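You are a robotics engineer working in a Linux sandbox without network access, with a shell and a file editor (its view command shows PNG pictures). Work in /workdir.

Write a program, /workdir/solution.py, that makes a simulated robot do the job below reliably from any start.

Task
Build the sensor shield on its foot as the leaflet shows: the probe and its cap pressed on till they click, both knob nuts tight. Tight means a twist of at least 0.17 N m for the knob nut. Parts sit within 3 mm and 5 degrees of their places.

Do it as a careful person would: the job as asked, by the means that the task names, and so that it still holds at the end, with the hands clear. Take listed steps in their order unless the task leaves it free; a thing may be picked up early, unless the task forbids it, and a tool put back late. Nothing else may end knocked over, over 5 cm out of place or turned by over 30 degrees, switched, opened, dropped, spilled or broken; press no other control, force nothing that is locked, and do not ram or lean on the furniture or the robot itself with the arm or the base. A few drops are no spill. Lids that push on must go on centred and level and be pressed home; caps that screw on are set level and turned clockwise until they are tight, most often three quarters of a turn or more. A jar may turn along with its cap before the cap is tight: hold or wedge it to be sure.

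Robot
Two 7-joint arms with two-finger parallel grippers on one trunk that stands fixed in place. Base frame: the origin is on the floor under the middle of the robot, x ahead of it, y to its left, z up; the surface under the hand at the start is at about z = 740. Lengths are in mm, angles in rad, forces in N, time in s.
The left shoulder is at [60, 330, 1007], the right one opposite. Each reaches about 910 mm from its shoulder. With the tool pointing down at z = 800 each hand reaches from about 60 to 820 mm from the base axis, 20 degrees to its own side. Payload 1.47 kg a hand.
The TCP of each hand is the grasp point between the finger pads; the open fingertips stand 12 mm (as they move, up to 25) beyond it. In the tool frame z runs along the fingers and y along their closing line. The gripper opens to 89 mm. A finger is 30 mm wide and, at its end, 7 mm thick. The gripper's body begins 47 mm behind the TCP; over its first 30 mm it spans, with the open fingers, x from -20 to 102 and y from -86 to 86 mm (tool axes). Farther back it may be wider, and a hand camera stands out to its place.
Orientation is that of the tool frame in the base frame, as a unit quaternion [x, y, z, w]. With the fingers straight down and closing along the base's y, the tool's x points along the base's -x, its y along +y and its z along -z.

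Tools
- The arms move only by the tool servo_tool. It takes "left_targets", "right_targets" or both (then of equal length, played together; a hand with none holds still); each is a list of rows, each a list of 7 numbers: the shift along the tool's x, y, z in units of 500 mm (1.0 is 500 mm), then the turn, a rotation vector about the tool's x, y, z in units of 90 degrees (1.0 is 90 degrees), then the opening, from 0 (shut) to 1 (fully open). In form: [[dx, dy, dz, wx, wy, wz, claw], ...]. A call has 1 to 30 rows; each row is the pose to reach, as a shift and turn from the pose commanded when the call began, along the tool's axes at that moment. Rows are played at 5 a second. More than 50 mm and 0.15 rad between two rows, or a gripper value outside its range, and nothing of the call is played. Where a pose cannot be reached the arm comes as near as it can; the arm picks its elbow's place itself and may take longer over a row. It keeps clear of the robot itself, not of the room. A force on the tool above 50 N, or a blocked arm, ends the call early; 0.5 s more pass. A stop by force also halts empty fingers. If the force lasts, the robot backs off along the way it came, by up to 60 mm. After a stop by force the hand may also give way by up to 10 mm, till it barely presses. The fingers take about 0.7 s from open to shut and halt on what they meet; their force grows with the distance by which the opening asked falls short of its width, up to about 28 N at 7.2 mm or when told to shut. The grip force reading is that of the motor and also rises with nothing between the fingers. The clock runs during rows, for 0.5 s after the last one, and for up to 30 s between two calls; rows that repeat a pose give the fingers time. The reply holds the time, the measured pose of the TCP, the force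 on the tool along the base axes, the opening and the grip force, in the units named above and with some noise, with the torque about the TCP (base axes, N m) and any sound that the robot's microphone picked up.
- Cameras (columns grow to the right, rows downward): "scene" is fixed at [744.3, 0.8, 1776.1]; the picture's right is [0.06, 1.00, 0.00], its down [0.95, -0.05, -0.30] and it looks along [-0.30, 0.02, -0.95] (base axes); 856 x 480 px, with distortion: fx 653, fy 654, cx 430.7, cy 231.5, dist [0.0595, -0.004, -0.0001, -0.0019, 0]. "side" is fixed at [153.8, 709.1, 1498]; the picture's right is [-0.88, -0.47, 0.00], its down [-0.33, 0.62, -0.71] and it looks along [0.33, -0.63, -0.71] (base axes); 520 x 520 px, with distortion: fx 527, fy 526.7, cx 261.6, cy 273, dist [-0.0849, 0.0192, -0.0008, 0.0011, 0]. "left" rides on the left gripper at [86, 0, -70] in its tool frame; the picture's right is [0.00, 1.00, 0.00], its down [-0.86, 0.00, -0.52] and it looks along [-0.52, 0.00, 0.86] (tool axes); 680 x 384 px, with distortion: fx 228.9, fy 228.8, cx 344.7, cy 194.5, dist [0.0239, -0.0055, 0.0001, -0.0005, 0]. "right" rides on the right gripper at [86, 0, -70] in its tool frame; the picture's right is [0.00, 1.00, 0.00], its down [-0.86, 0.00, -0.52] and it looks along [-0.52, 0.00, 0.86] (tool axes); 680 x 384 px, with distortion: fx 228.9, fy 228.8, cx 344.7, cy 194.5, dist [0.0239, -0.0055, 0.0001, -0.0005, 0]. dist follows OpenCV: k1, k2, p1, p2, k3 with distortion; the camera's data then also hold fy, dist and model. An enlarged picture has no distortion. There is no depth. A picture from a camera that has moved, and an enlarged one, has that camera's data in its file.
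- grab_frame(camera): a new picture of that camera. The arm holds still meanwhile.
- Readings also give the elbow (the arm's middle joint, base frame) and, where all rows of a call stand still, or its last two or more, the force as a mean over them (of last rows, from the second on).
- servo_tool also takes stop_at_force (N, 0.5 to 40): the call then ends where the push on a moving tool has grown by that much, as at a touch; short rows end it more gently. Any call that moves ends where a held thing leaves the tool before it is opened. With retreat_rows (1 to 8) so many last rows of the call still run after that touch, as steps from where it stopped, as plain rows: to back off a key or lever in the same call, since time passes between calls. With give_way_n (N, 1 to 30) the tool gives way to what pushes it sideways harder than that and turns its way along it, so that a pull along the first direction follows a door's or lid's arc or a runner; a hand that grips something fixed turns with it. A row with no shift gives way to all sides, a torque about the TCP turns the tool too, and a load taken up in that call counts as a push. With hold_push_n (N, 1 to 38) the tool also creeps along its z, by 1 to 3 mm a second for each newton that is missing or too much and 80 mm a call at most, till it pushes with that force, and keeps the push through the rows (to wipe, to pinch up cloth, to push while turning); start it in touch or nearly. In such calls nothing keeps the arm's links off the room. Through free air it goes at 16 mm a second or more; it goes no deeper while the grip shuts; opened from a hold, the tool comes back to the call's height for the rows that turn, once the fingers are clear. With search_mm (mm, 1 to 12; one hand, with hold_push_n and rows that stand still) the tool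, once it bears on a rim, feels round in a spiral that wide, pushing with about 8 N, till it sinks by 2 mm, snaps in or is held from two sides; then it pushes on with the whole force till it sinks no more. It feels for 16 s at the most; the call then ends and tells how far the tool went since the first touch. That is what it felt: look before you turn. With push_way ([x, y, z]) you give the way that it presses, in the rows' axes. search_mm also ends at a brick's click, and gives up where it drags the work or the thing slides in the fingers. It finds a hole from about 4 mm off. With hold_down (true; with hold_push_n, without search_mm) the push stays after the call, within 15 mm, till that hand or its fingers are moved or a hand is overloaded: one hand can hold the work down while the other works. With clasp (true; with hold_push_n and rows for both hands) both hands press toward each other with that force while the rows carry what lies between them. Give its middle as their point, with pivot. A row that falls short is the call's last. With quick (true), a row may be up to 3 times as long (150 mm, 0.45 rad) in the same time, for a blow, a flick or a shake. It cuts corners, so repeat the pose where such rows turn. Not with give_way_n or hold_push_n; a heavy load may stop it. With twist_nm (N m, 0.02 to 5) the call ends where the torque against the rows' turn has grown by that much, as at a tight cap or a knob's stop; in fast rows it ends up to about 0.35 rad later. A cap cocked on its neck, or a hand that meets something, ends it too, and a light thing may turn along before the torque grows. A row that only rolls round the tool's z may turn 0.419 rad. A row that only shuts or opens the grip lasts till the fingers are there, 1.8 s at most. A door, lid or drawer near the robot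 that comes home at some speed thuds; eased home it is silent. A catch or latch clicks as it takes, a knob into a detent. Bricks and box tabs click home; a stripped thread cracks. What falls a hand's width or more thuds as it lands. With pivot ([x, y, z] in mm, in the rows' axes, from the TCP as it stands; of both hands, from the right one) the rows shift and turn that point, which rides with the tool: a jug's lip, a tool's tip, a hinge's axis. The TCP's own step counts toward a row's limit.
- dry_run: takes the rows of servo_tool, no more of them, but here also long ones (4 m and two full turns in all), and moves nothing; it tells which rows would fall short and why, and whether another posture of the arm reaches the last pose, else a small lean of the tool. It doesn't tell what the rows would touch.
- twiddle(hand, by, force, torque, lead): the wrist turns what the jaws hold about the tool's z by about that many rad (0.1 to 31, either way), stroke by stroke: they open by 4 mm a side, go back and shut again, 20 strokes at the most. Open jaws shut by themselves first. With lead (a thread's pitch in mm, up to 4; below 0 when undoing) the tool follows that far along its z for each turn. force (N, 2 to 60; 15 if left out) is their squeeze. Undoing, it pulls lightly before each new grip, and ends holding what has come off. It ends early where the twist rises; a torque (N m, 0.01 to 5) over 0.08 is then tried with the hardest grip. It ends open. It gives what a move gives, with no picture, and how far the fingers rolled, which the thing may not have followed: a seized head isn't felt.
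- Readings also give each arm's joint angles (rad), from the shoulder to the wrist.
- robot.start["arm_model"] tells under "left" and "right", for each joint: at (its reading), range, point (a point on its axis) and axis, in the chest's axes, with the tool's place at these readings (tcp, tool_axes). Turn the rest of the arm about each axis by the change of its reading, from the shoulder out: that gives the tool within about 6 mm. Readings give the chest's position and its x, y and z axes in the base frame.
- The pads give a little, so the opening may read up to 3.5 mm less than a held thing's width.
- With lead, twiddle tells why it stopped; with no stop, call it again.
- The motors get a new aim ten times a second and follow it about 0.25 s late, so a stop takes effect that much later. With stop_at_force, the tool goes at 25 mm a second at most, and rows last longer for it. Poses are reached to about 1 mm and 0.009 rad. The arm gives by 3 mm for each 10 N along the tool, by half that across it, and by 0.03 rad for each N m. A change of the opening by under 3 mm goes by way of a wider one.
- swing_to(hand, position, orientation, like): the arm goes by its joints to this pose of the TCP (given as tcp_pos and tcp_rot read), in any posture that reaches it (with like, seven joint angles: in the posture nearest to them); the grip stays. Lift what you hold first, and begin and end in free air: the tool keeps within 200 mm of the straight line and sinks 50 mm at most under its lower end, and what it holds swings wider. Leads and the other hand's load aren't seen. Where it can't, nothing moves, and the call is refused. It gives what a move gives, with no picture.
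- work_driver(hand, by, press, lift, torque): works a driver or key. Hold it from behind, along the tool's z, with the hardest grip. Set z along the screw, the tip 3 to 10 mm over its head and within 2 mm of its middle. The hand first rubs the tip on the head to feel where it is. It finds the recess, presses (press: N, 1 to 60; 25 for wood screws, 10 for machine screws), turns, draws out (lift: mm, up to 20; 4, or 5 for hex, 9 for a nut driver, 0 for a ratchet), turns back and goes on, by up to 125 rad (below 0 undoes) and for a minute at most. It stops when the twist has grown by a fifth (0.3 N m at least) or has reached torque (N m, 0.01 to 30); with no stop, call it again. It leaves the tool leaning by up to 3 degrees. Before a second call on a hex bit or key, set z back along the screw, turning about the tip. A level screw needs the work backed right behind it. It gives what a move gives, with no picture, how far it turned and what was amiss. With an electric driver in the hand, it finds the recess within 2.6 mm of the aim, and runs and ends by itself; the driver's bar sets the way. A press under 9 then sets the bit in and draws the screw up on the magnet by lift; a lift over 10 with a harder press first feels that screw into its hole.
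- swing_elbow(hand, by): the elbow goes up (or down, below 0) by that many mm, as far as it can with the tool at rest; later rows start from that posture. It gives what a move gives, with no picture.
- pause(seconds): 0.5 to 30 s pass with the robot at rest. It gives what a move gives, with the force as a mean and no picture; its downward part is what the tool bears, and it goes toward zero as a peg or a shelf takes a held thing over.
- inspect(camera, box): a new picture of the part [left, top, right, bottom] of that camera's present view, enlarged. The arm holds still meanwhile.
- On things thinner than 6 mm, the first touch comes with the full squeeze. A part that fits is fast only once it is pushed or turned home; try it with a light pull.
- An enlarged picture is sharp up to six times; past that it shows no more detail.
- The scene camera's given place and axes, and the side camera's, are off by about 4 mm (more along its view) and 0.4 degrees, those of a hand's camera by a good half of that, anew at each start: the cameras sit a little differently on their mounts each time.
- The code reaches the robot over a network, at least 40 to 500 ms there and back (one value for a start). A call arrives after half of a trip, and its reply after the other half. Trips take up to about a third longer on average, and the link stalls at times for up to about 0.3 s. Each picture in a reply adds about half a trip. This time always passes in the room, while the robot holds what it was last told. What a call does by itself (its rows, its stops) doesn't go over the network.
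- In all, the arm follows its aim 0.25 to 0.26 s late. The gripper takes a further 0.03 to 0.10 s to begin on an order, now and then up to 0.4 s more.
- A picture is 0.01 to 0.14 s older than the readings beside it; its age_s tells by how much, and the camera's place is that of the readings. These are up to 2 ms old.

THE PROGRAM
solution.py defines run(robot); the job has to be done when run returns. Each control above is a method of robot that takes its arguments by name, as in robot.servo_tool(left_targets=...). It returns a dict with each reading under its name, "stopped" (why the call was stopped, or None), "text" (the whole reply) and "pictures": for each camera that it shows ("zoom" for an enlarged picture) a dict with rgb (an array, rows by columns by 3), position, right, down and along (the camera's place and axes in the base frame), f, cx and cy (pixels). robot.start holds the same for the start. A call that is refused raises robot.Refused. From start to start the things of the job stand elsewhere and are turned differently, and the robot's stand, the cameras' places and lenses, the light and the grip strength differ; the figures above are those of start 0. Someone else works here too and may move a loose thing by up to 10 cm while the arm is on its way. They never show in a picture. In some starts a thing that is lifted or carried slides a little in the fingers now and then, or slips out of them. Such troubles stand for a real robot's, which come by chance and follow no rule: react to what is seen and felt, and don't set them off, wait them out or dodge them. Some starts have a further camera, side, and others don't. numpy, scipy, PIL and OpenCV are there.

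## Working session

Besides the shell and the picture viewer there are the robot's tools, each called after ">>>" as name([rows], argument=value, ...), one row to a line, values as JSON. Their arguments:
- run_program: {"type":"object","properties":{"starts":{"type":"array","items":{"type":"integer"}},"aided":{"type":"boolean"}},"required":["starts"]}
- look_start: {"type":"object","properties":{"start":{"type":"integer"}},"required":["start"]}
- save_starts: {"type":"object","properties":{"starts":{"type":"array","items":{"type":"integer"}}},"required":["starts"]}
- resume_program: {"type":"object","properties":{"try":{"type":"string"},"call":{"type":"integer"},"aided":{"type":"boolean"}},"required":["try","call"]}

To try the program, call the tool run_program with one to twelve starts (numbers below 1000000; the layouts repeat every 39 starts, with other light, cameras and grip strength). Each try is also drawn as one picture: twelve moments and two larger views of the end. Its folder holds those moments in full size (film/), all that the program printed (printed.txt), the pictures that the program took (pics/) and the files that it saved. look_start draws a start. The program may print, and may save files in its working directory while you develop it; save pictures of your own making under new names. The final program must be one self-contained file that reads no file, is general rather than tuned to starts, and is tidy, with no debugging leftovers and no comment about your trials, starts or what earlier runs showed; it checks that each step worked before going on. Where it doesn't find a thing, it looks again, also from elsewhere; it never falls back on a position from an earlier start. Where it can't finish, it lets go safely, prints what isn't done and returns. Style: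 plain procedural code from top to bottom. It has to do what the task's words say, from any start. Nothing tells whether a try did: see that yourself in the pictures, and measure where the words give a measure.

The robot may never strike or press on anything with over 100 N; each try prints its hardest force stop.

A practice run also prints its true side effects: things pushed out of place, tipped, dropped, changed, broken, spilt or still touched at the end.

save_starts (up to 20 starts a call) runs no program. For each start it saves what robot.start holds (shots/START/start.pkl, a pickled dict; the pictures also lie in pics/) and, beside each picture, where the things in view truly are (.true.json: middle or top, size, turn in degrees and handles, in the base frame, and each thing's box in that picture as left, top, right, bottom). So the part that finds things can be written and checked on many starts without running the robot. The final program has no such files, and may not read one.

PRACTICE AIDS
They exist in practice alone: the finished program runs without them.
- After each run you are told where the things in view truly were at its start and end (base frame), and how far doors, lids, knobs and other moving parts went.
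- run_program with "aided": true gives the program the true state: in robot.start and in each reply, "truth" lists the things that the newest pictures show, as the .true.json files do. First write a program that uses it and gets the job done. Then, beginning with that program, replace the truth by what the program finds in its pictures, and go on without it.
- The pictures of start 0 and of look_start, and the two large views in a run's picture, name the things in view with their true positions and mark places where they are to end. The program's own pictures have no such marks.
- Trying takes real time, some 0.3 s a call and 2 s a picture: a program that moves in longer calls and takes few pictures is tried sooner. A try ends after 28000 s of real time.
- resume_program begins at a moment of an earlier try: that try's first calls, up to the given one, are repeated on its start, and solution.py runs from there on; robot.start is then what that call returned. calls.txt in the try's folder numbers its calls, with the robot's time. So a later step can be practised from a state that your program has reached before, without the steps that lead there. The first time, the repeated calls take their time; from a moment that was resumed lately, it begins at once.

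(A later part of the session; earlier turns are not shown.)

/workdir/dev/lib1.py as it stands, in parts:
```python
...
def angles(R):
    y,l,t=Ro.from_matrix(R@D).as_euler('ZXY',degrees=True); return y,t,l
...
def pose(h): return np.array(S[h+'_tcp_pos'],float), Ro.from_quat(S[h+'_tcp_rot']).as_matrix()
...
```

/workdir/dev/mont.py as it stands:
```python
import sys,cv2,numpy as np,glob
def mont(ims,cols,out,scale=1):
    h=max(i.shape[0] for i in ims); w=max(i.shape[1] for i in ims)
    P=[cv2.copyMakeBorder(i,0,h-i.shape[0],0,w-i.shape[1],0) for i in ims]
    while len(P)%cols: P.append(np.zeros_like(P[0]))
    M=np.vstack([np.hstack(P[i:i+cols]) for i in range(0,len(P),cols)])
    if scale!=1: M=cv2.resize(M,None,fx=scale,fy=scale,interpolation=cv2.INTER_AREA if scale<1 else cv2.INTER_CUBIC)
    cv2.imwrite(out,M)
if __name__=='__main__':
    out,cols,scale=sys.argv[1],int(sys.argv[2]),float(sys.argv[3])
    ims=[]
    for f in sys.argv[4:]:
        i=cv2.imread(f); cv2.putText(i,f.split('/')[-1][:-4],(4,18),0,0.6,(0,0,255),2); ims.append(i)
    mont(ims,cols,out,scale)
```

```bash
cd /workdir; cat > dev/p1_base.py <<'E'
import cv2
import numpy as np
from scipy import ndimage
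from scipy.optimize import least_squares
from scipy.spatial.transform import Rotation

HANDS = ("left", "right")
UP = np.array([0.0, 0.0, 1.0])
TOOL_DOWN = np.diag([-1.0, 1.0, -1.0])
CAMERA_PLACE = np.array([86.0, 0.0, -70.0])
CAMERA_AXES = np.array([[0.0, -0.8558, -0.5173], [1.0, 0.0, 0.0], [0.0, -0.5173, 0.8558]])
FULL_OPENING = 89.0
TABLE_Z = 740.0
MAT_Z = 751.0

world = {}


class Trouble(Exception):
    """A step did not go as it should."""


# ---------------------------------------------------------------- geometry

def unit(v):
    return v / np.linalg.norm(v, axis=-1, keepdims=True)


def heading(degrees):
    return np.array([np.cos(np.radians(degrees)), np.sin(np.radians(degrees)), 0.0])


def bearing(v):
    return float(np.degrees(np.arctan2(v[1], v[0])))


def turn(rotation_vector):
    return Rotation.from_rotvec(rotation_vector).as_matrix()


def turn_between(a, b):
    """Rotation vector, in the base frame, that takes the axes a to the axes b."""
    return Rotation.from_matrix(b @ a.T).as_rotvec()


def attitude(yaw, tilt=0.0):
    """Tool axes: fingers down, camera facing along yaw; a positive tilt raises the camera's side."""
    return Rotation.from_euler("ZY", [yaw, tilt], degrees=True).as_matrix() @ TOOL_DOWN


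# ---------------------------------------------------------------- kinematics

def forward(hand, joints):
    """Tool place, tool axes and Jacobian at the given joint angles."""
    model = world["robot"].start["arm_model"][hand]
    axes, shift = np.eye(3), np.array(world["chest position"])
    points, spins = [], []
    steps = turn(np.array(model["axis"]) * (joints - model["at"])[:, None])
    for point, axis, step in zip(np.array(model["point"]), model["axis"], steps):
        points.append(axes @ point + shift)
        spins.append(axes @ axis)
        shift = shift + axes @ (point - step @ point)
        axes = axes @ step
    place = axes @ model["tcp"] + shift
    jacobian = np.vstack([np.cross(spins, place - np.array(points)).T, 300 * np.array(spins).T])
    return place, axes @ np.array(model["tool_axes"]).T, jacobian


def shoulder(hand):
    return np.array(world["robot"].start["arm_model"][hand]["point"][0]) + world["chest position"]


def posture(hand, place, axes):
    """Elbow-up joint angles for a tool pose, clear of the joints' limits, or None."""
    side = 1.0 if hand == "right" else -1.0
    flange = place - 247 * axes[:, 2] - shoulder(hand)
    if np.linalg.norm(flange) > 722:
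        return None
    azimuth = bearing(flange)
    roll = (bearing(np.cross(axes[:, 1], UP)) - azimuth) % 360
    lean = np.arctan2(axes[:, 2] @ heading(azimuth), -axes[2, 2])
    joints = np.array([side * np.radians(azimuth), 0.2, 0.0, 1.8, 0.0, 1.3 - lean, np.radians(180 - roll)])
    for step in range(60):
        now, now_axes, jacobian = forward(hand, joints)
        miss = np.r_[place - now, 300 * turn_between(now_axes, axes)]
        if np.linalg.norm(miss) < 0.3 and step > 8:
            low, high = np.array(world["robot"].start["arm_model"][hand]["range"]).T
            return joints if min((joints - low).min(), (high - joints).min()) > 0.12 and joints[3] > 0.5 else None
        inverse = jacobian.T @ np.linalg.inv(jacobian @ jacobian.T + 100 * np.eye(6))
        pull = -0.3 * joints * [0, 0, 1, 0, 0.3, 0, 0] * (step < 12)
        change = inverse @ (miss - jacobian @ pull) + pull
        joints = joints + change / max(1.0, np.abs(change).max() / 0.3)
    return None


# ---------------------------------------------------------------- motion

def call(control, **arguments):
    """Run one control of the robot and keep its readings."""
    reply = getattr(world["robot"], control)(**arguments)
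    world.update((name, value) for name, value in reply.items() if name.startswith(HANDS + ("chest",)))
    return reply


def reading(hand):
    return np.array(world[hand + "_tcp_pos"]), Rotation.from_quat(world[hand + "_tcp_rot"]).as_matrix()


def tool(hand):
    """The tool's pose: the reading, corrected by what the last picture told of the hand's camera."""
    place, axes = reading(hand)
    return place + world[hand]["offset"], axes


def opening(hand):
    return world[hand + "_width"]


def slide(hand, place=None, axes=None, width=None, step=45.0, rest=0, **options):
    """Move the tool in a straight line, with the fingers at a width in mm."""
    arm = world[hand]
    if width is not None:
        arm["claw"] = float(np.clip(width / FULL_OPENING, 0, 1))
    start, start_axes = arm["aim"]
    goal = start if place is None else place - arm["offset"]
    goal_axes = start_axes if axes is None else axes
    shift, twist = start_axes.T @ (goal - start), start_axes.T @ turn_between(start_axes, goal_axes)
    count = int(np.clip(np.ceil(max(np.linalg.norm(shift) / step, np.linalg.norm(twist) / 0.14)), 1, 30 - rest))
    shares = np.minimum(np.arange(1, count + rest + 1) / count, 1.0)
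    rows = [np.r_[shift * share / 500, twist * share / (np.pi / 2), arm["claw"]].tolist() for share in shares]
    reply = call("servo_tool", **{hand + "_targets": rows}, **options)
    arm["aim"] = reading(hand) if reply["stopped"] or "hold_push_n" in options else (goal, goal_axes)
    return reply


def swing(hand, place, axes):
    """Go by the joints, through free air, to a pose in the elbow-up posture."""
    arm = world[hand]
    joints = posture(hand, place, axes)
    if joints is None:
        raise Trouble(f"the {hand} hand cannot reach {place.round()}")
    goal = place - arm["offset"]
    reply = call("swing_to", hand=hand, position=goal.tolist(),
                 orientation=Rotation.from_matrix(axes).as_quat().tolist(), like=joints.tolist())
    arm["aim"] = reading(hand) if reply["stopped"] else (goal, axes)
    return reply


def begin(robot):
    world.clear()
    world.update(robot.start, robot=robot)
    for hand in HANDS:
        world[hand] = {"aim": reading(hand), "offset": np.zeros(3), "claw": 1.0, "mount": np.zeros(6)}


# ---------------------------------------------------------------- cameras

def project(view, points):
    """Pixels of base-frame points in a view."""
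    local = (points - view["position"]) @ view["axes"]
    plane = local[..., :2] / np.maximum(local[..., 2:], 1.0)
    if "dist" in view:
        square = np.minimum((plane ** 2).sum(-1, keepdims=True), 3.5)
        plane = plane * (1 + view["dist"][0] * square + view["dist"][1] * square ** 2)
    return plane * view["f"] + [view["cx"], view["cy"]]


def sight(view, pixels):
    """Directions of the rays through pixels of an enlarged view."""
    plane = (np.asarray(pixels) - [view["cx"], view["cy"]]) / view["f"]
    return unit(np.concatenate([plane, np.ones_like(plane[..., :1])], -1) @ view["axes"].T)


def at_height(view, pixels, z):
    rays = sight(view, pixels)
    return view["position"] + rays * (z - view["position"][2]) / rays[..., 2:]


def mounted(picture, mount):
    """A picture as a view, with the camera's pose corrected for how it sits on its mount."""
    axes = np.column_stack([picture["right"], picture["down"], picture["along"]])
    return dict(picture, position=picture["position"] + axes @ mount[:3],
                axes=axes @ turn(mount[3:] / 1000), picture=picture)


def enlarge(hand, box):
    """An enlarged view from a hand's camera; the camera's place also tells the tool's pose."""
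    picture = call("inspect", camera=hand, box=[float(edge) for edge in box])["pictures"]["zoom"]
    view = mounted(picture, world[hand]["mount"])
    axes = mounted(picture, np.zeros(6))["axes"] @ CAMERA_AXES.T
    view["tool"] = picture["position"] - axes @ CAMERA_PLACE, axes
    world[hand]["offset"] = view["tool"][0] - reading(hand)[0]
    return view


def look_at(hand, points, margin):
    """An enlarged view that holds the given points with a margin in mm round them."""
    lens = world["robot"].start["pictures"][hand]
    place, axes = tool(hand)
    view = dict(lens, position=place + axes @ CAMERA_PLACE, axes=axes @ CAMERA_AXES)
    points = np.atleast_2d(points)
    pixels = project(view, (points[:, None] + margin * np.vstack([np.eye(3), -np.eye(3)])).reshape(-1, 3))
    size = np.array(lens["rgb"].shape[1::-1], float)
    half = size * np.clip((np.ptp(pixels, axis=0) / size).max(), 1 / 6, 1.0) / 2
    middle = np.clip((pixels.min(0) + pixels.max(0)) / 2, half, size - half)
    return enlarge(hand, np.r_[middle - half, middle + half])
E
cat > dev/t_ik.py <<'E'
import pickle,types,time,sys
exec(open('dev/p1_base.py').read())
rb=types.SimpleNamespace(start=pickle.load(open('shots/0/start.pkl','rb')));begin(rb)
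np.set_printoptions(suppress=True,precision=2,linewidth=150)
for h in HANDS:
  s=1 if h=='right' else -1
  for p,psi,tilt in [([400,-300,930],180,0),([530,70,930],30,0),([230,-200,780],330,0),([230,-200,780],270,-30),([230,-200,780],90,-30),([230,-300,780],90,-30),([230,-300,780],180,0),([430,0,880],180,60),([630,190,880],180,60),([630,190,880],180,30),([530,70,880],180,90),([530,70,880],140,60),([700,-200,780],90,-30),([400,-100,780],20,-30),([400,-100,780],180,-30),([760,-300,780],180,0),([780,-300,780],180,0),([800,-300,780],180,20),([800,-300,780],20,-20)]:
    p=np.array(p,float)*[1,s,1];t=time.time()
    q=posture(h,p,attitude(psi+bearing(p-shoulder(h)),tilt));print(h,p,psi,tilt,q,round(time.time()-t,3))
E
python3 dev/t_ik.py
```

```text
left [400. 300. 930.] 180 0 [ 0.09 -0.39  0.    2.54  0.    1.    0.  ] 0.004
left [530. -70. 930.] 30 0 None 0.003
left [230. 200. 780.] 330 0 None 0.003
left [230. 200. 780.] 270 -30 [ 0.27 -0.28  0.    2.98  0.72  0.79  0.59] 0.003
left [230. 200. 780.] 90 -30 [ 1.04 -0.28 -0.    2.98 -0.72  0.79 -0.59] 0.003
left [230. 300. 780.] 90 -30 None 0.003
left [230. 300. 780.] 180 0 None 0.003
left [430.  -0. 880.] 180 60 [ 0.73  0.3   0.    2.75 -0.   -0.96  0.  ] 0.003
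left [ 630. -190.  880.] 180 60 [ 0.74  0.83  0.    1.66 -0.   -0.4  -0.  ] 0.003
left [ 630. -190.  880.] 180 30 [ 0.74  0.82 -0.    1.3   0.    0.5  -0.  ] 0.003
left [530. -70. 880.] 180 90 [ 0.7   0.93  0.    2.13 -0.   -1.49  0.  ] 0.003
left [530. -70. 880.] 140 60 [-0.57  1.02  1.27  2.18  0.25 -0.03 -1.47] 0.004
left [700. 200. 780.] 90 -30 [ 0.33  0.93  0.05  1.24 -0.62  1.15 -1.1 ] 0.003
left [400. 100. 780.] 20 -30 None 0.004
left [400. 100. 780.] 180 -30 [ 0.59  0.5  -0.    1.93  0.    1.24  0.  ] 0.003
left [760. 300. 780.] 180 0 [ 0.04  1.07 -0.    0.94  0.    1.13  0.  ] 0.002
left [780. 300. 780.] 180 0 [ 0.04  1.25 -0.    0.62  0.    1.28  0.  ] 0.003
left [800. 300. 780.] 180 20 [ 0.04  0.94 -0.    1.3   0.    0.55 -0.  ] 0.003
left [800. 300. 780.] 20 -20 None 0.003
right [ 400. -300.  930.] 180 0 [ 0.09 -0.39 -0.    2.54 -0.    1.   -0.  ] 0.003
right [530.  70. 930.] 30 0 [0.7  0.53 0.   1.42 0.   1.19 2.62] 0.004
right [ 230. -200.  780.] 330 0 None 0.003
right [ 230. -200.  780.] 270 -30 [ 0.99 -0.28  0.04  2.98 -0.7   0.78 -0.6 ] 0.003
right [ 230. -200.  780.] 90 -30 [ 0.31 -0.28 -0.04  2.98  0.7   0.78  0.6 ] 0.003
right [ 230. -300.  780.] 90 -30 None 0.003
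right [ 230. -300.  780.] 180 0 None 0.003
right [430.   0. 880.] 180 60 [ 0.73  0.3   0.    2.75 -0.   -0.96  0.  ] 0.003
right [630. 190. 880.] 180 60 [ 0.74  0.83  0.    1.66 -0.   -0.4  -0.  ] 0.003
right [630. 190. 880.] 180 30 [ 0.74  0.82  0.    1.3   0.    0.5  -0.  ] 0.003
right [530.  70. 880.] 180 90 [ 0.7   0.93  0.    2.13 -0.   -1.49  0.  ] 0.002
right [530.  70. 880.] 140 60 [ 1.15  0.41 -0.31  2.03 -1.65  0.64  2.32] 0.003
right [ 700. -200.  780.] 90 -30 [-0.04  0.93  0.13  1.25  0.46  1.1   1.17] 0.003
right [ 400. -100.  780.] 20 -30 [0.67 0.14 0.02 2.55 1.98 0.14 0.93] 0.004
right [ 400. -100.  780.] 180 -30 [ 0.59  0.5  -0.    1.93 -0.    1.24 -0.  ] 0.003
right [ 760. -300.  780.] 180 0 [ 0.04  1.07  0.    0.94  0.    1.13 -0.  ] 0.002
right [ 780. -300.  780.] 180 0 [ 0.04  1.25  0.    0.61  0.    1.28 -0.  ] 0.003
right [ 800. -300.  780.] 180 20 [ 0.04  0.94  0.    1.3   0.    0.56 -0.  ] 0.003
right [ 800. -300.  780.] 20 -20 [-0.03  0.96  0.06  1.26  0.14  0.61  2.65] 0.003
```

```bash
cd /workdir; sed -i 's/1.3 - lean, np.radians(180 - roll)\])/1.3 - lean, side * np.radians(180 - roll)])/' dev/p1_base.py; python3 dev/t_ik.py | head -19 | cut -c1-100 | grep -n "30 0\|140\|20 -\|90 -30"
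cat dev/p1_base.py > solution.py; cat >> solution.py <<'E'
import pickle,time
def park(hand):
    side=1 if hand=='left' else -1
    place=shoulder(hand)+350*heading(side*55)+[0,0,20]
    swing(hand,place,attitude(side*55+180))
def run(robot):
    begin(robot);t0=time.time()
    out=open('o.txt','w')
    xs,ys=np.meshgrid(np.arange(150,900,5.),np.arange(-600,700,5.));P=np.stack([xs,ys,xs*0+MAT_Z],-1)
    G=np.zeros(xs.shape,bool)
    for h in HANDS:
        v=mounted(robot.start['pictures'][h],np.zeros(6));uv=project(v,P).astype(np.float32)
        im=cv2.remap(v['rgb'],uv[...,0],uv[...,1],cv2.INTER_LINEAR).astype(float)+5
        G|=(im[...,1]>1.1*im[...,0])&(im[...,1]>1.05*im[...,2])
    G=ndimage.binary_opening(G,iterations=2);lab,n=ndimage.label(G);G=lab==np.bincount(lab[G]).argmax()
    x0,x1,y0,y1=xs[G].min(),xs[G].max(),ys[G].min(),ys[G].max();print(x0,x1,y0,y1,file=out)
    views=[];last=None
    park('left');last='right'
    for y in (y0+y1)/2+np.arange(-425,426,170):
        h='right' if y<0 else 'left'
        if h!=last: park(last);last=h
        p=np.array([x1-150,y,960.]);az=bearing(p-shoulder(h))
        r=swing(h,p,attitude(90 if h=='left' else 270));print(r['time'],r['stopped'],np.round(tool(h)[0]-p,1),file=out)
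        v=enlarge(h,[140,0,540,226]);v['hand']=h;views.append(v)
    pickle.dump(views,open('views.pkl','wb'));print('real',time.time()-t0,file=out);out.close()
E
```

```text
2:left [530. -70. 930.] 30 0 [ 0.7   0.54 -0.    1.42 -0.    1.19 -2.62] 0.003
3:left [230. 200. 780.] 330 0 None 0.003
5:left [230. 200. 780.] 90 -30 [ 0.99 -0.28  0.04  2.98 -0.7   0.78 -0.6 ] 0.003
6:left [230. 300. 780.] 90 -30 None 0.003
12:left [530. -70. 880.] 140 60 [ 0.26  0.41  0.31  2.03  1.65  0.64 -2.32] 0.004
13:left [700. 200. 780.] 90 -30 [ 0.44  0.93 -0.13  1.25 -0.46  1.1  -1.17] 0.004
14:left [400. 100. 780.] 20 -30 [ 0.52  0.14 -0.02  2.55 -1.98  0.14 -0.93] 0.005
19:left [800. 300. 780.] 20 -20 [ 0.11  0.96 -0.06  1.26 -0.14  0.61 -2.65] 0.002
```

>>> run_program(starts=[14,19,34,6])

```text
start 14: the program ran to its end; ended at 20 s after 14 calls; force stops 0; side effects: none; picture: runs/009_start14/film.png
truly, at the start (base frame, mm): shield spacer middle [484.0, -94.0, 759.0], turned -48.0 degrees; shield spacer middle [692.0, -148.0, 748.0], turned 16.0 degrees; louvre ring middle [435.0, 285.0, 763.0], turned -90.0 degrees; shield spacer middle [362.0, 187.0, 759.0], turned 45.0 degrees; shield spacer middle [333.0, 54.0, 748.0], turned -168.0 degrees; louvre ring middle [435.0, 435.0, 763.0], turned -90.0 degrees; shield spacer middle [678.0, -8.0, 746.0], turned -88.0 degrees; shield spacer middle [429.0, -241.0, 759.0], turned 80.0 degrees; louvre ring middle [585.0, 285.0, 763.0], turned -90.0 degrees; shield spacer middle [342.0, 132.0, 746.0], turned -93.0 degrees; shield spacer middle [339.0, -188.0, 748.0], turned 177.0 degrees; louvre ring middle [585.0, 435.0, 763.0], turned -90.0 degrees; shield spacer middle [323.0, -148.0, 746.0],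 turned 72.0 degrees; shield spacer middle [378.0, -300.0, 748.0], turned -90.0 degrees; shield roof middle [580.0, -50.0, 764.0], turned -90.0 degrees; temperature probe middle [325.0, 217.0, 748.0], turned -88.0 degrees
truly, at the end (base frame, mm): shield spacer middle [484.0, -94.0, 759.0], turned -48.0 degrees; shield spacer middle [692.0, -148.0, 748.0], turned 16.0 degrees; louvre ring middle [435.0, 285.0, 763.0], turned -90.0 degrees; shield spacer middle [362.0, 187.0, 759.0], turned 45.0 degrees; shield spacer middle [333.0, 54.0, 748.0], turned -168.0 degrees; louvre ring middle [435.0, 435.0, 763.0], turned -90.0 degrees; shield spacer middle [678.0, -8.0, 746.0], turned -88.0 degrees; shield spacer middle [429.0, -241.0, 759.0], turned 80.0 degrees; louvre ring middle [585.0, 285.0, 763.0], turned -90.0 degrees; shield spacer middle [342.0, 132.0, 746.0], turned -93.0 degrees; shield spacer middle [339.0, -188.0, 748.0], turned 177.0 degrees; louvre ring middle [585.0, 435.0, 763.0], turned -90.0 degrees; shield spacer middle [323.0, -148.0, 746.0], turned 72.0 degrees; shield spacer middle [378.0, -300.0, 748.0], turned -90.0 degrees; shield roof middle [580.0, -50.0, 764.0], turned -90.0 degrees; temperature probe middle [325.0, 217.0, 748.0], turned -88.0 degrees

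start 19: the program ran to its end; ended at 20 s after 14 calls; force stops 0; side effects: none; picture: runs/009_start19/film.png
truly, at the start (base frame, mm): shield spacer middle [583.0, -80.0, 746.0], turned 89.0 degrees; shield spacer middle [409.0, -236.0, 759.0], turned 75.0 degrees; louvre ring middle [299.0, 278.0, 763.0], turned 169.0 degrees; shield spacer middle [334.0, -26.0, 759.0], turned 148.0 degrees; shield spacer middle [224.0, 133.0, 746.0], turned 80.0 degrees; louvre ring middle [335.0, 435.0, 763.0], turned -90.0 degrees; shield spacer middle [562.0, -20.0, 759.0], turned -70.0 degrees; shield spacer middle [242.0, -122.0, 746.0], turned 89.0 degrees; louvre ring middle [485.0, 285.0, 763.0], turned -90.0 degrees; shield spacer middle [342.0, -266.0, 759.0], turned -72.0 degrees; shield spacer middle [230.0, 0.0, 748.0], turned 60.0 degrees; louvre ring middle [485.0, 435.0, 763.0], turned -90.0 degrees; shield spacer middle [260.0, -301.0, 748.0], turned 44.0 degrees; shield spacer middle [408.0, -291.0, 748.0], turned -124.0 degrees; shield roof middle [480.0, -50.0, 764.0], turned -90.0 degrees; temperature probe middle [226.0, 73.0, 748.0], turned -90.0 degrees
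truly, at the end (base frame, mm): shield spacer middle [583.0, -80.0, 746.0], turned 89.0 degrees; shield spacer middle [409.0, -236.0, 759.0], turned 75.0 degrees; louvre ring middle [299.0, 278.0, 763.0], turned 169.0 degrees; shield spacer middle [334.0, -26.0, 759.0], turned 148.0 degrees; shield spacer middle [224.0, 133.0, 746.0], turned 80.0 degrees; louvre ring middle [335.0, 435.0, 763.0], turned -90.0 degrees; shield spacer middle [562.0, -20.0, 759.0], turned -70.0 degrees; shield spacer middle [242.0, -122.0, 746.0], turned 89.0 degrees; louvre ring middle [485.0, 285.0, 763.0], turned -90.0 degrees; shield spacer middle [342.0, -266.0, 759.0], turned -72.0 degrees; shield spacer middle [230.0, 0.0, 748.0], turned 60.0 degrees; louvre ring middle [485.0, 435.0, 763.0], turned -90.0 degrees; shield spacer middle [260.0, -301.0, 748.0], turned 44.0 degrees; shield spacer middle [408.0, -291.0, 748.0], turned -124.0 degrees; shield roof middle [480.0, -50.0, 764.0], turned -90.0 degrees; temperature probe middle [226.0, 73.0, 748.0], turned -90.0 degrees

start 34: the program ran to its end; ended at 22 s after 14 calls; force stops 0; side effects: none; picture: runs/009_start34/film.png
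truly, at the start (base frame, mm): shield spacer middle [329.0, -83.0, 748.0], turned -51.0 degrees; shield spacer middle [325.0, 143.0, 748.0], turned 133.0 degrees; louvre ring middle [435.0, 235.0, 763.0], turned -90.0 degrees; shield spacer middle [413.0, -55.0, 759.0], turned -61.0 degrees; shield spacer middle [682.0, -77.0, 746.0], turned -88.0 degrees; louvre ring middle [435.0, 385.0, 763.0], turned -90.0 degrees; shield spacer middle [336.0, 5.0, 746.0], turned -93.0 degrees; shield spacer middle [332.0, 41.0, 748.0], turned -129.0 degrees; louvre ring middle [564.0, 237.0, 763.0], turned 180.0 degrees; shield spacer middle [562.0, -15.0, 759.0], turned 120.0 degrees; shield spacer middle [385.0, -339.0, 746.0], turned 176.0 degrees; louvre ring middle [585.0, 385.0, 763.0], turned -90.0 degrees; shield spacer middle [534.0, -352.0, 746.0], turned -132.0 degrees; shield spacer middle [325.0, -255.0, 746.0], turned 84.0 degrees; shield roof middle [580.0, -100.0, 764.0], turned -90.0 degrees; temperature probe middle [621.0, 64.0, 775.0], turned 29.0 degrees
truly, at the end (base frame, mm): shield spacer middle [329.0, -83.0, 748.0], turned -51.0 degrees; shield spacer middle [325.0, 143.0, 748.0], turned 133.0 degrees; louvre ring middle [435.0, 235.0, 763.0], turned -90.0 degrees; shield spacer middle [413.0, -55.0, 759.0], turned -61.0 degrees; shield spacer middle [682.0, -77.0, 746.0], turned -88.0 degrees; louvre ring middle [435.0, 385.0, 763.0], turned -90.0 degrees; shield spacer middle [336.0, 5.0, 746.0], turned -93.0 degrees; shield spacer middle [332.0, 41.0, 748.0], turned -129.0 degrees; louvre ring middle [564.0, 237.0, 763.0], turned 180.0 degrees; shield spacer middle [562.0, -15.0, 759.0], turned 120.0 degrees; shield spacer middle [385.0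, -339.0, 746.0], turned 176.0 degrees; louvre ring middle [585.0, 385.0, 763.0], turned -90.0 degrees; shield spacer middle [534.0, -352.0, 746.0], turned -132.0 degrees; shield spacer middle [325.0, -255.0, 746.0], turned 84.0 degrees; shield roof middle [580.0, -100.0, 764.0], turned -90.0 degrees; temperature probe middle [621.0, 64.0, 775.0], turned 29.0 degrees

start 6: the program ran to its end; ended at 18 s after 14 calls; force stops 0; side effects: none; picture: runs/009_start6/film.png
truly, at the start (base frame, mm): shield spacer middle [378.0, -32.0, 759.0], turned 116.0 degrees; shield spacer middle [496.0, 201.0, 759.0], turned -167.0 degrees; louvre ring middle [326.0, 278.0, 763.0], turned 95.0 degrees; shield spacer middle [577.0, 93.0, 759.0], turned 73.0 degrees; shield spacer middle [266.0, 70.0, 746.0], turned -83.0 degrees; louvre ring middle [385.0, 435.0, 763.0], turned -90.0 degrees; shield spacer middle [466.0, -294.0, 748.0], turned -161.0 degrees; shield spacer middle [272.0, 111.0, 748.0], turned 147.0 degrees; louvre ring middle [535.0, 285.0, 763.0], turned -90.0 degrees; shield spacer middle [332.0, -272.0, 759.0], turned 81.0 degrees; shield spacer middle [289.0, -143.0, 746.0], turned 144.0 degrees; louvre ring middle [535.0, 435.0, 763.0], turned -90.0 degrees; shield spacer middle [553.0, -272.0, 759.0], turned -37.0 degrees; shield spacer middle [279.0, -3.0, 748.0], turned -138.0 degrees; shield roof middle [500.0, -36.0, 764.0], turned -4.0 degrees; temperature probe middle [441.0, 301.0, 775.0], turned 21.0 degrees
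truly, at the end (base frame, mm): shield spacer middle [378.0, -32.0, 759.0], turned 116.0 degrees; shield spacer middle [496.0, 201.0, 759.0], turned -167.0 degrees; louvre ring middle [326.0, 278.0, 763.0], turned 95.0 degrees; shield spacer middle [577.0, 93.0, 759.0], turned 73.0 degrees; shield spacer middle [266.0, 70.0, 746.0], turned -83.0 degrees; louvre ring middle [385.0, 435.0, 763.0], turned -90.0 degrees; shield spacer middle [466.0, -294.0, 748.0], turned -161.0 degrees; shield spacer middle [272.0, 111.0, 748.0], turned 147.0 degrees; louvre ring middle [535.0, 285.0, 763.0], turned -90.0 degrees; shield spacer middle [332.0, -272.0, 759.0], turned 81.0 degrees; shield spacer middle [289.0, -143.0, 746.0], turned 144.0 degrees; louvre ring middle [535.0, 435.0, 763.0], turned -90.0 degrees; shield spacer middle [553.0, -272.0, 759.0], turned -37.0 degrees; shield spacer middle [279.0, -3.0, 748.0], turned -138.0 degrees; shield roof middle [500.0, -36.0, 764.0], turned -4.0 degrees; temperature probe middle [441.0, 301.0, 775.0], turned 21.0 degrees
```

```bash
cd /workdir; ls runs; for d in runs/009* runs/01*; do cat $d/o.txt; stat -c %y $d/o.txt; done
```

```text
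003_start10
004_start0
005_start11
006_start10
007_start0
008_start0
009_start14
009_start19
009_start34
009_start6
355.0 665.0 -280.0 515.0
5.6 None [ 0.3 -0.4 -0.4]
7.8 None [-0.1 -1.9  0.9]
14.3 None [ 0.2  0.8 -0.2]
16.4 None [-0.3 -1.1 -0.1]
17.9 None [ 0.1 -0.4  0.3]
19.6 None [ 0.1 -0.5  0.2]
real 19.42898678779602
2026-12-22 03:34:47.434080950 +0000
280.0 570.0 -280.0 515.0
6.3 None [-0.4  0.3 -0.5]
8.7 None [-0.3 -1.4 -0.1]
14.2 None [-0.8 -0.5 -0.2]
15.8 None [-0.3 -0.1  0.1]
18.2 None [ 0.4 -1.  -0.4]
19.9 None [ 0.2  0.5 -0.3]
real 20.847534656524658
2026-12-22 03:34:47.070901998 +0000
355.0 670.0 -325.0 465.0
6.7 None [0. 0. 0.]
8.7 None [-0.3 -0.5  0.1]
11.1 None [ 0.6 -1.2  0.2]
17.2 None [-0.1 -1.   0.1]
18.8 None [-0.4  0.3 -0.4]
21.4 None [ 0.6 -0.9  0. ]
real 21.52638339996338
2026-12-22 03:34:47.334901986 +0000
305.0 610.0 -280.0 515.0
5.8 None [ 0.2 -0.5 -0.1]
7.9 None [-0.1 -0.6 -0.2]
13.1 None [-0.4 -0.7  0.1]
14.5 None [0.4 0.2 0.2]
16.6 None [ 0.5 -1.3 -0.2]
17.9 None [ 0.  -0.2 -0.5]
real 18.009687662124634
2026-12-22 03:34:45.926902050 +0000cat: 'runs/01*/o.txt': No such file or directory
stat: cannot statx 'runs/01*/o.txt': No such file or directory
```

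```bash
cd /workdir; python3 dev/mont.py pics/a.png 3 0.85 runs/009_start14/pics/*zoom.png runs/009_start19/pics/*zoom.png
```

```text
(no output)
```

View /workdir/pics/a.png

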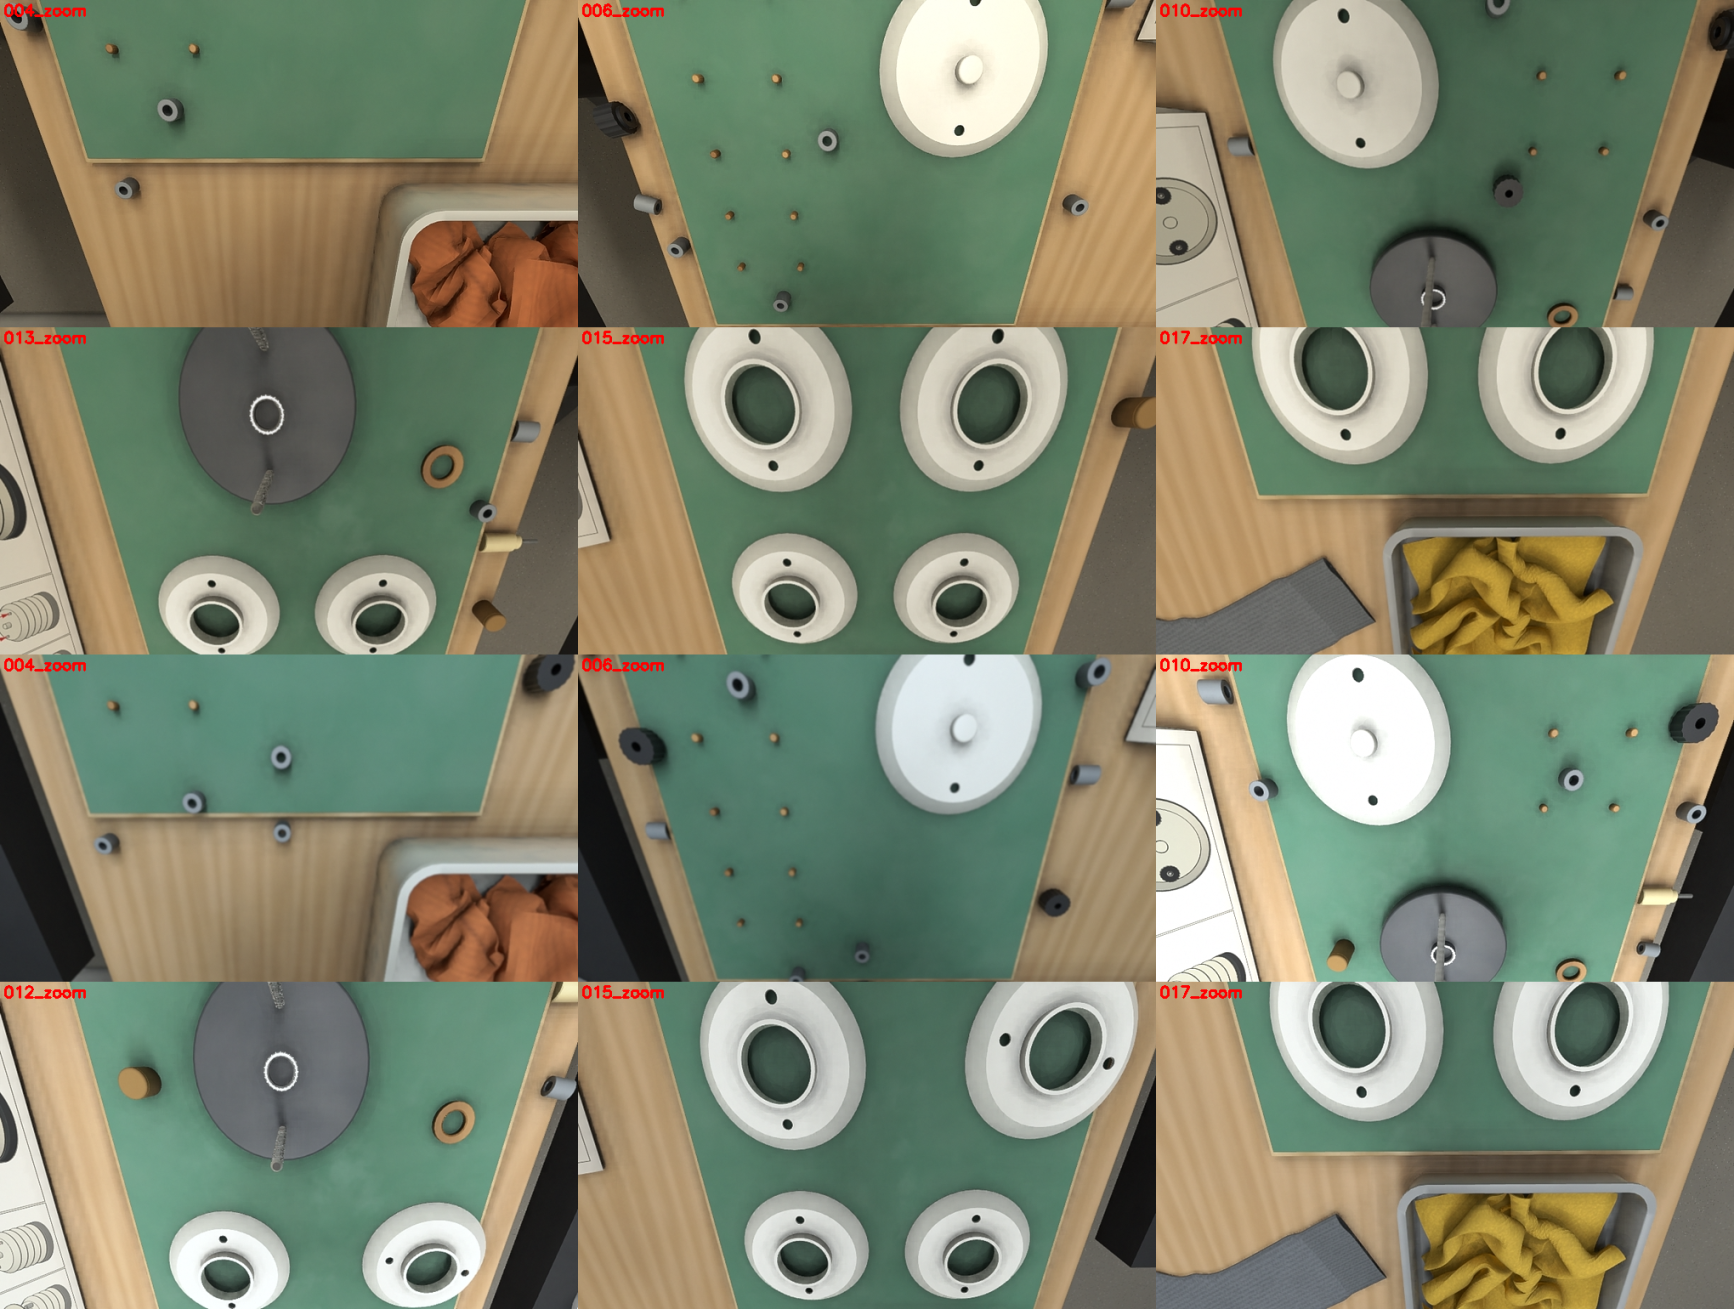

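```bash
cd /workdir; cat dev/p1_base.py > solution.py; cat >> solution.py <<'E'
import pickle,time
def park(hand):
    side=1 if hand=='left' else -1
    place=shoulder(hand)+350*heading(side*45)+[0,0,20]
    swing(hand,place,attitude(side*135))
def run(robot):
    begin(robot);t0=time.time()
    out=open('o.txt','w')
    xs,ys=np.meshgrid(np.arange(150,900,5.),np.arange(-600,700,5.));P=np.stack([xs,ys,xs*0+MAT_Z],-1)
    G=np.zeros(xs.shape,bool)
    for h in HANDS:
        v=mounted(robot.start['pictures'][h],np.zeros(6));uv=project(v,P).astype(np.float32)
        im=cv2.remap(v['rgb'],uv[...,0],uv[...,1],cv2.INTER_LINEAR).astype(float)+5
        G|=(im[...,1]>1.1*im[...,0])&(im[...,1]>1.05*im[...,2])
    G=ndimage.binary_opening(G,iterations=2);lab,n=ndimage.label(G);G=lab==np.bincount(lab[G]).argmax()
    x0,x1,y0,y1=xs[G].min(),xs[G].max(),ys[G].min(),ys[G].max();print(x0,x1,y0,y1,file=out)
    views=[];last=None
    park('left');last='right'
    for dx,dy in ((-250,-330),(-60,-330),(-60,0),(-250,0),(-250,330),(-60,330)):
        p=np.array([x1+dx,(y0+y1)/2+dy,1000.])
        h='right' if p[1]<0 else 'left'
        if h!=last: park(last);last=h
        d=(p-shoulder(h))*[1,1,0];p-=unit(d)*max(0,np.linalg.norm(d)-640)
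        az=bearing(d)
        r=swing(h,p,attitude(max(0,az+20) if h=='left' else min(0,az-20)));print(r['time'],r['stopped'],np.round(tool(h)[0]-p,1),file=out)
        v=enlarge(h,[133,0,547,234]);v['hand']=h;views.append(v)
    pickle.dump(views,open('views.pkl','wb'));print('real',time.time()-t0,file=out);out.close()
E
```

```text
(no output)
```

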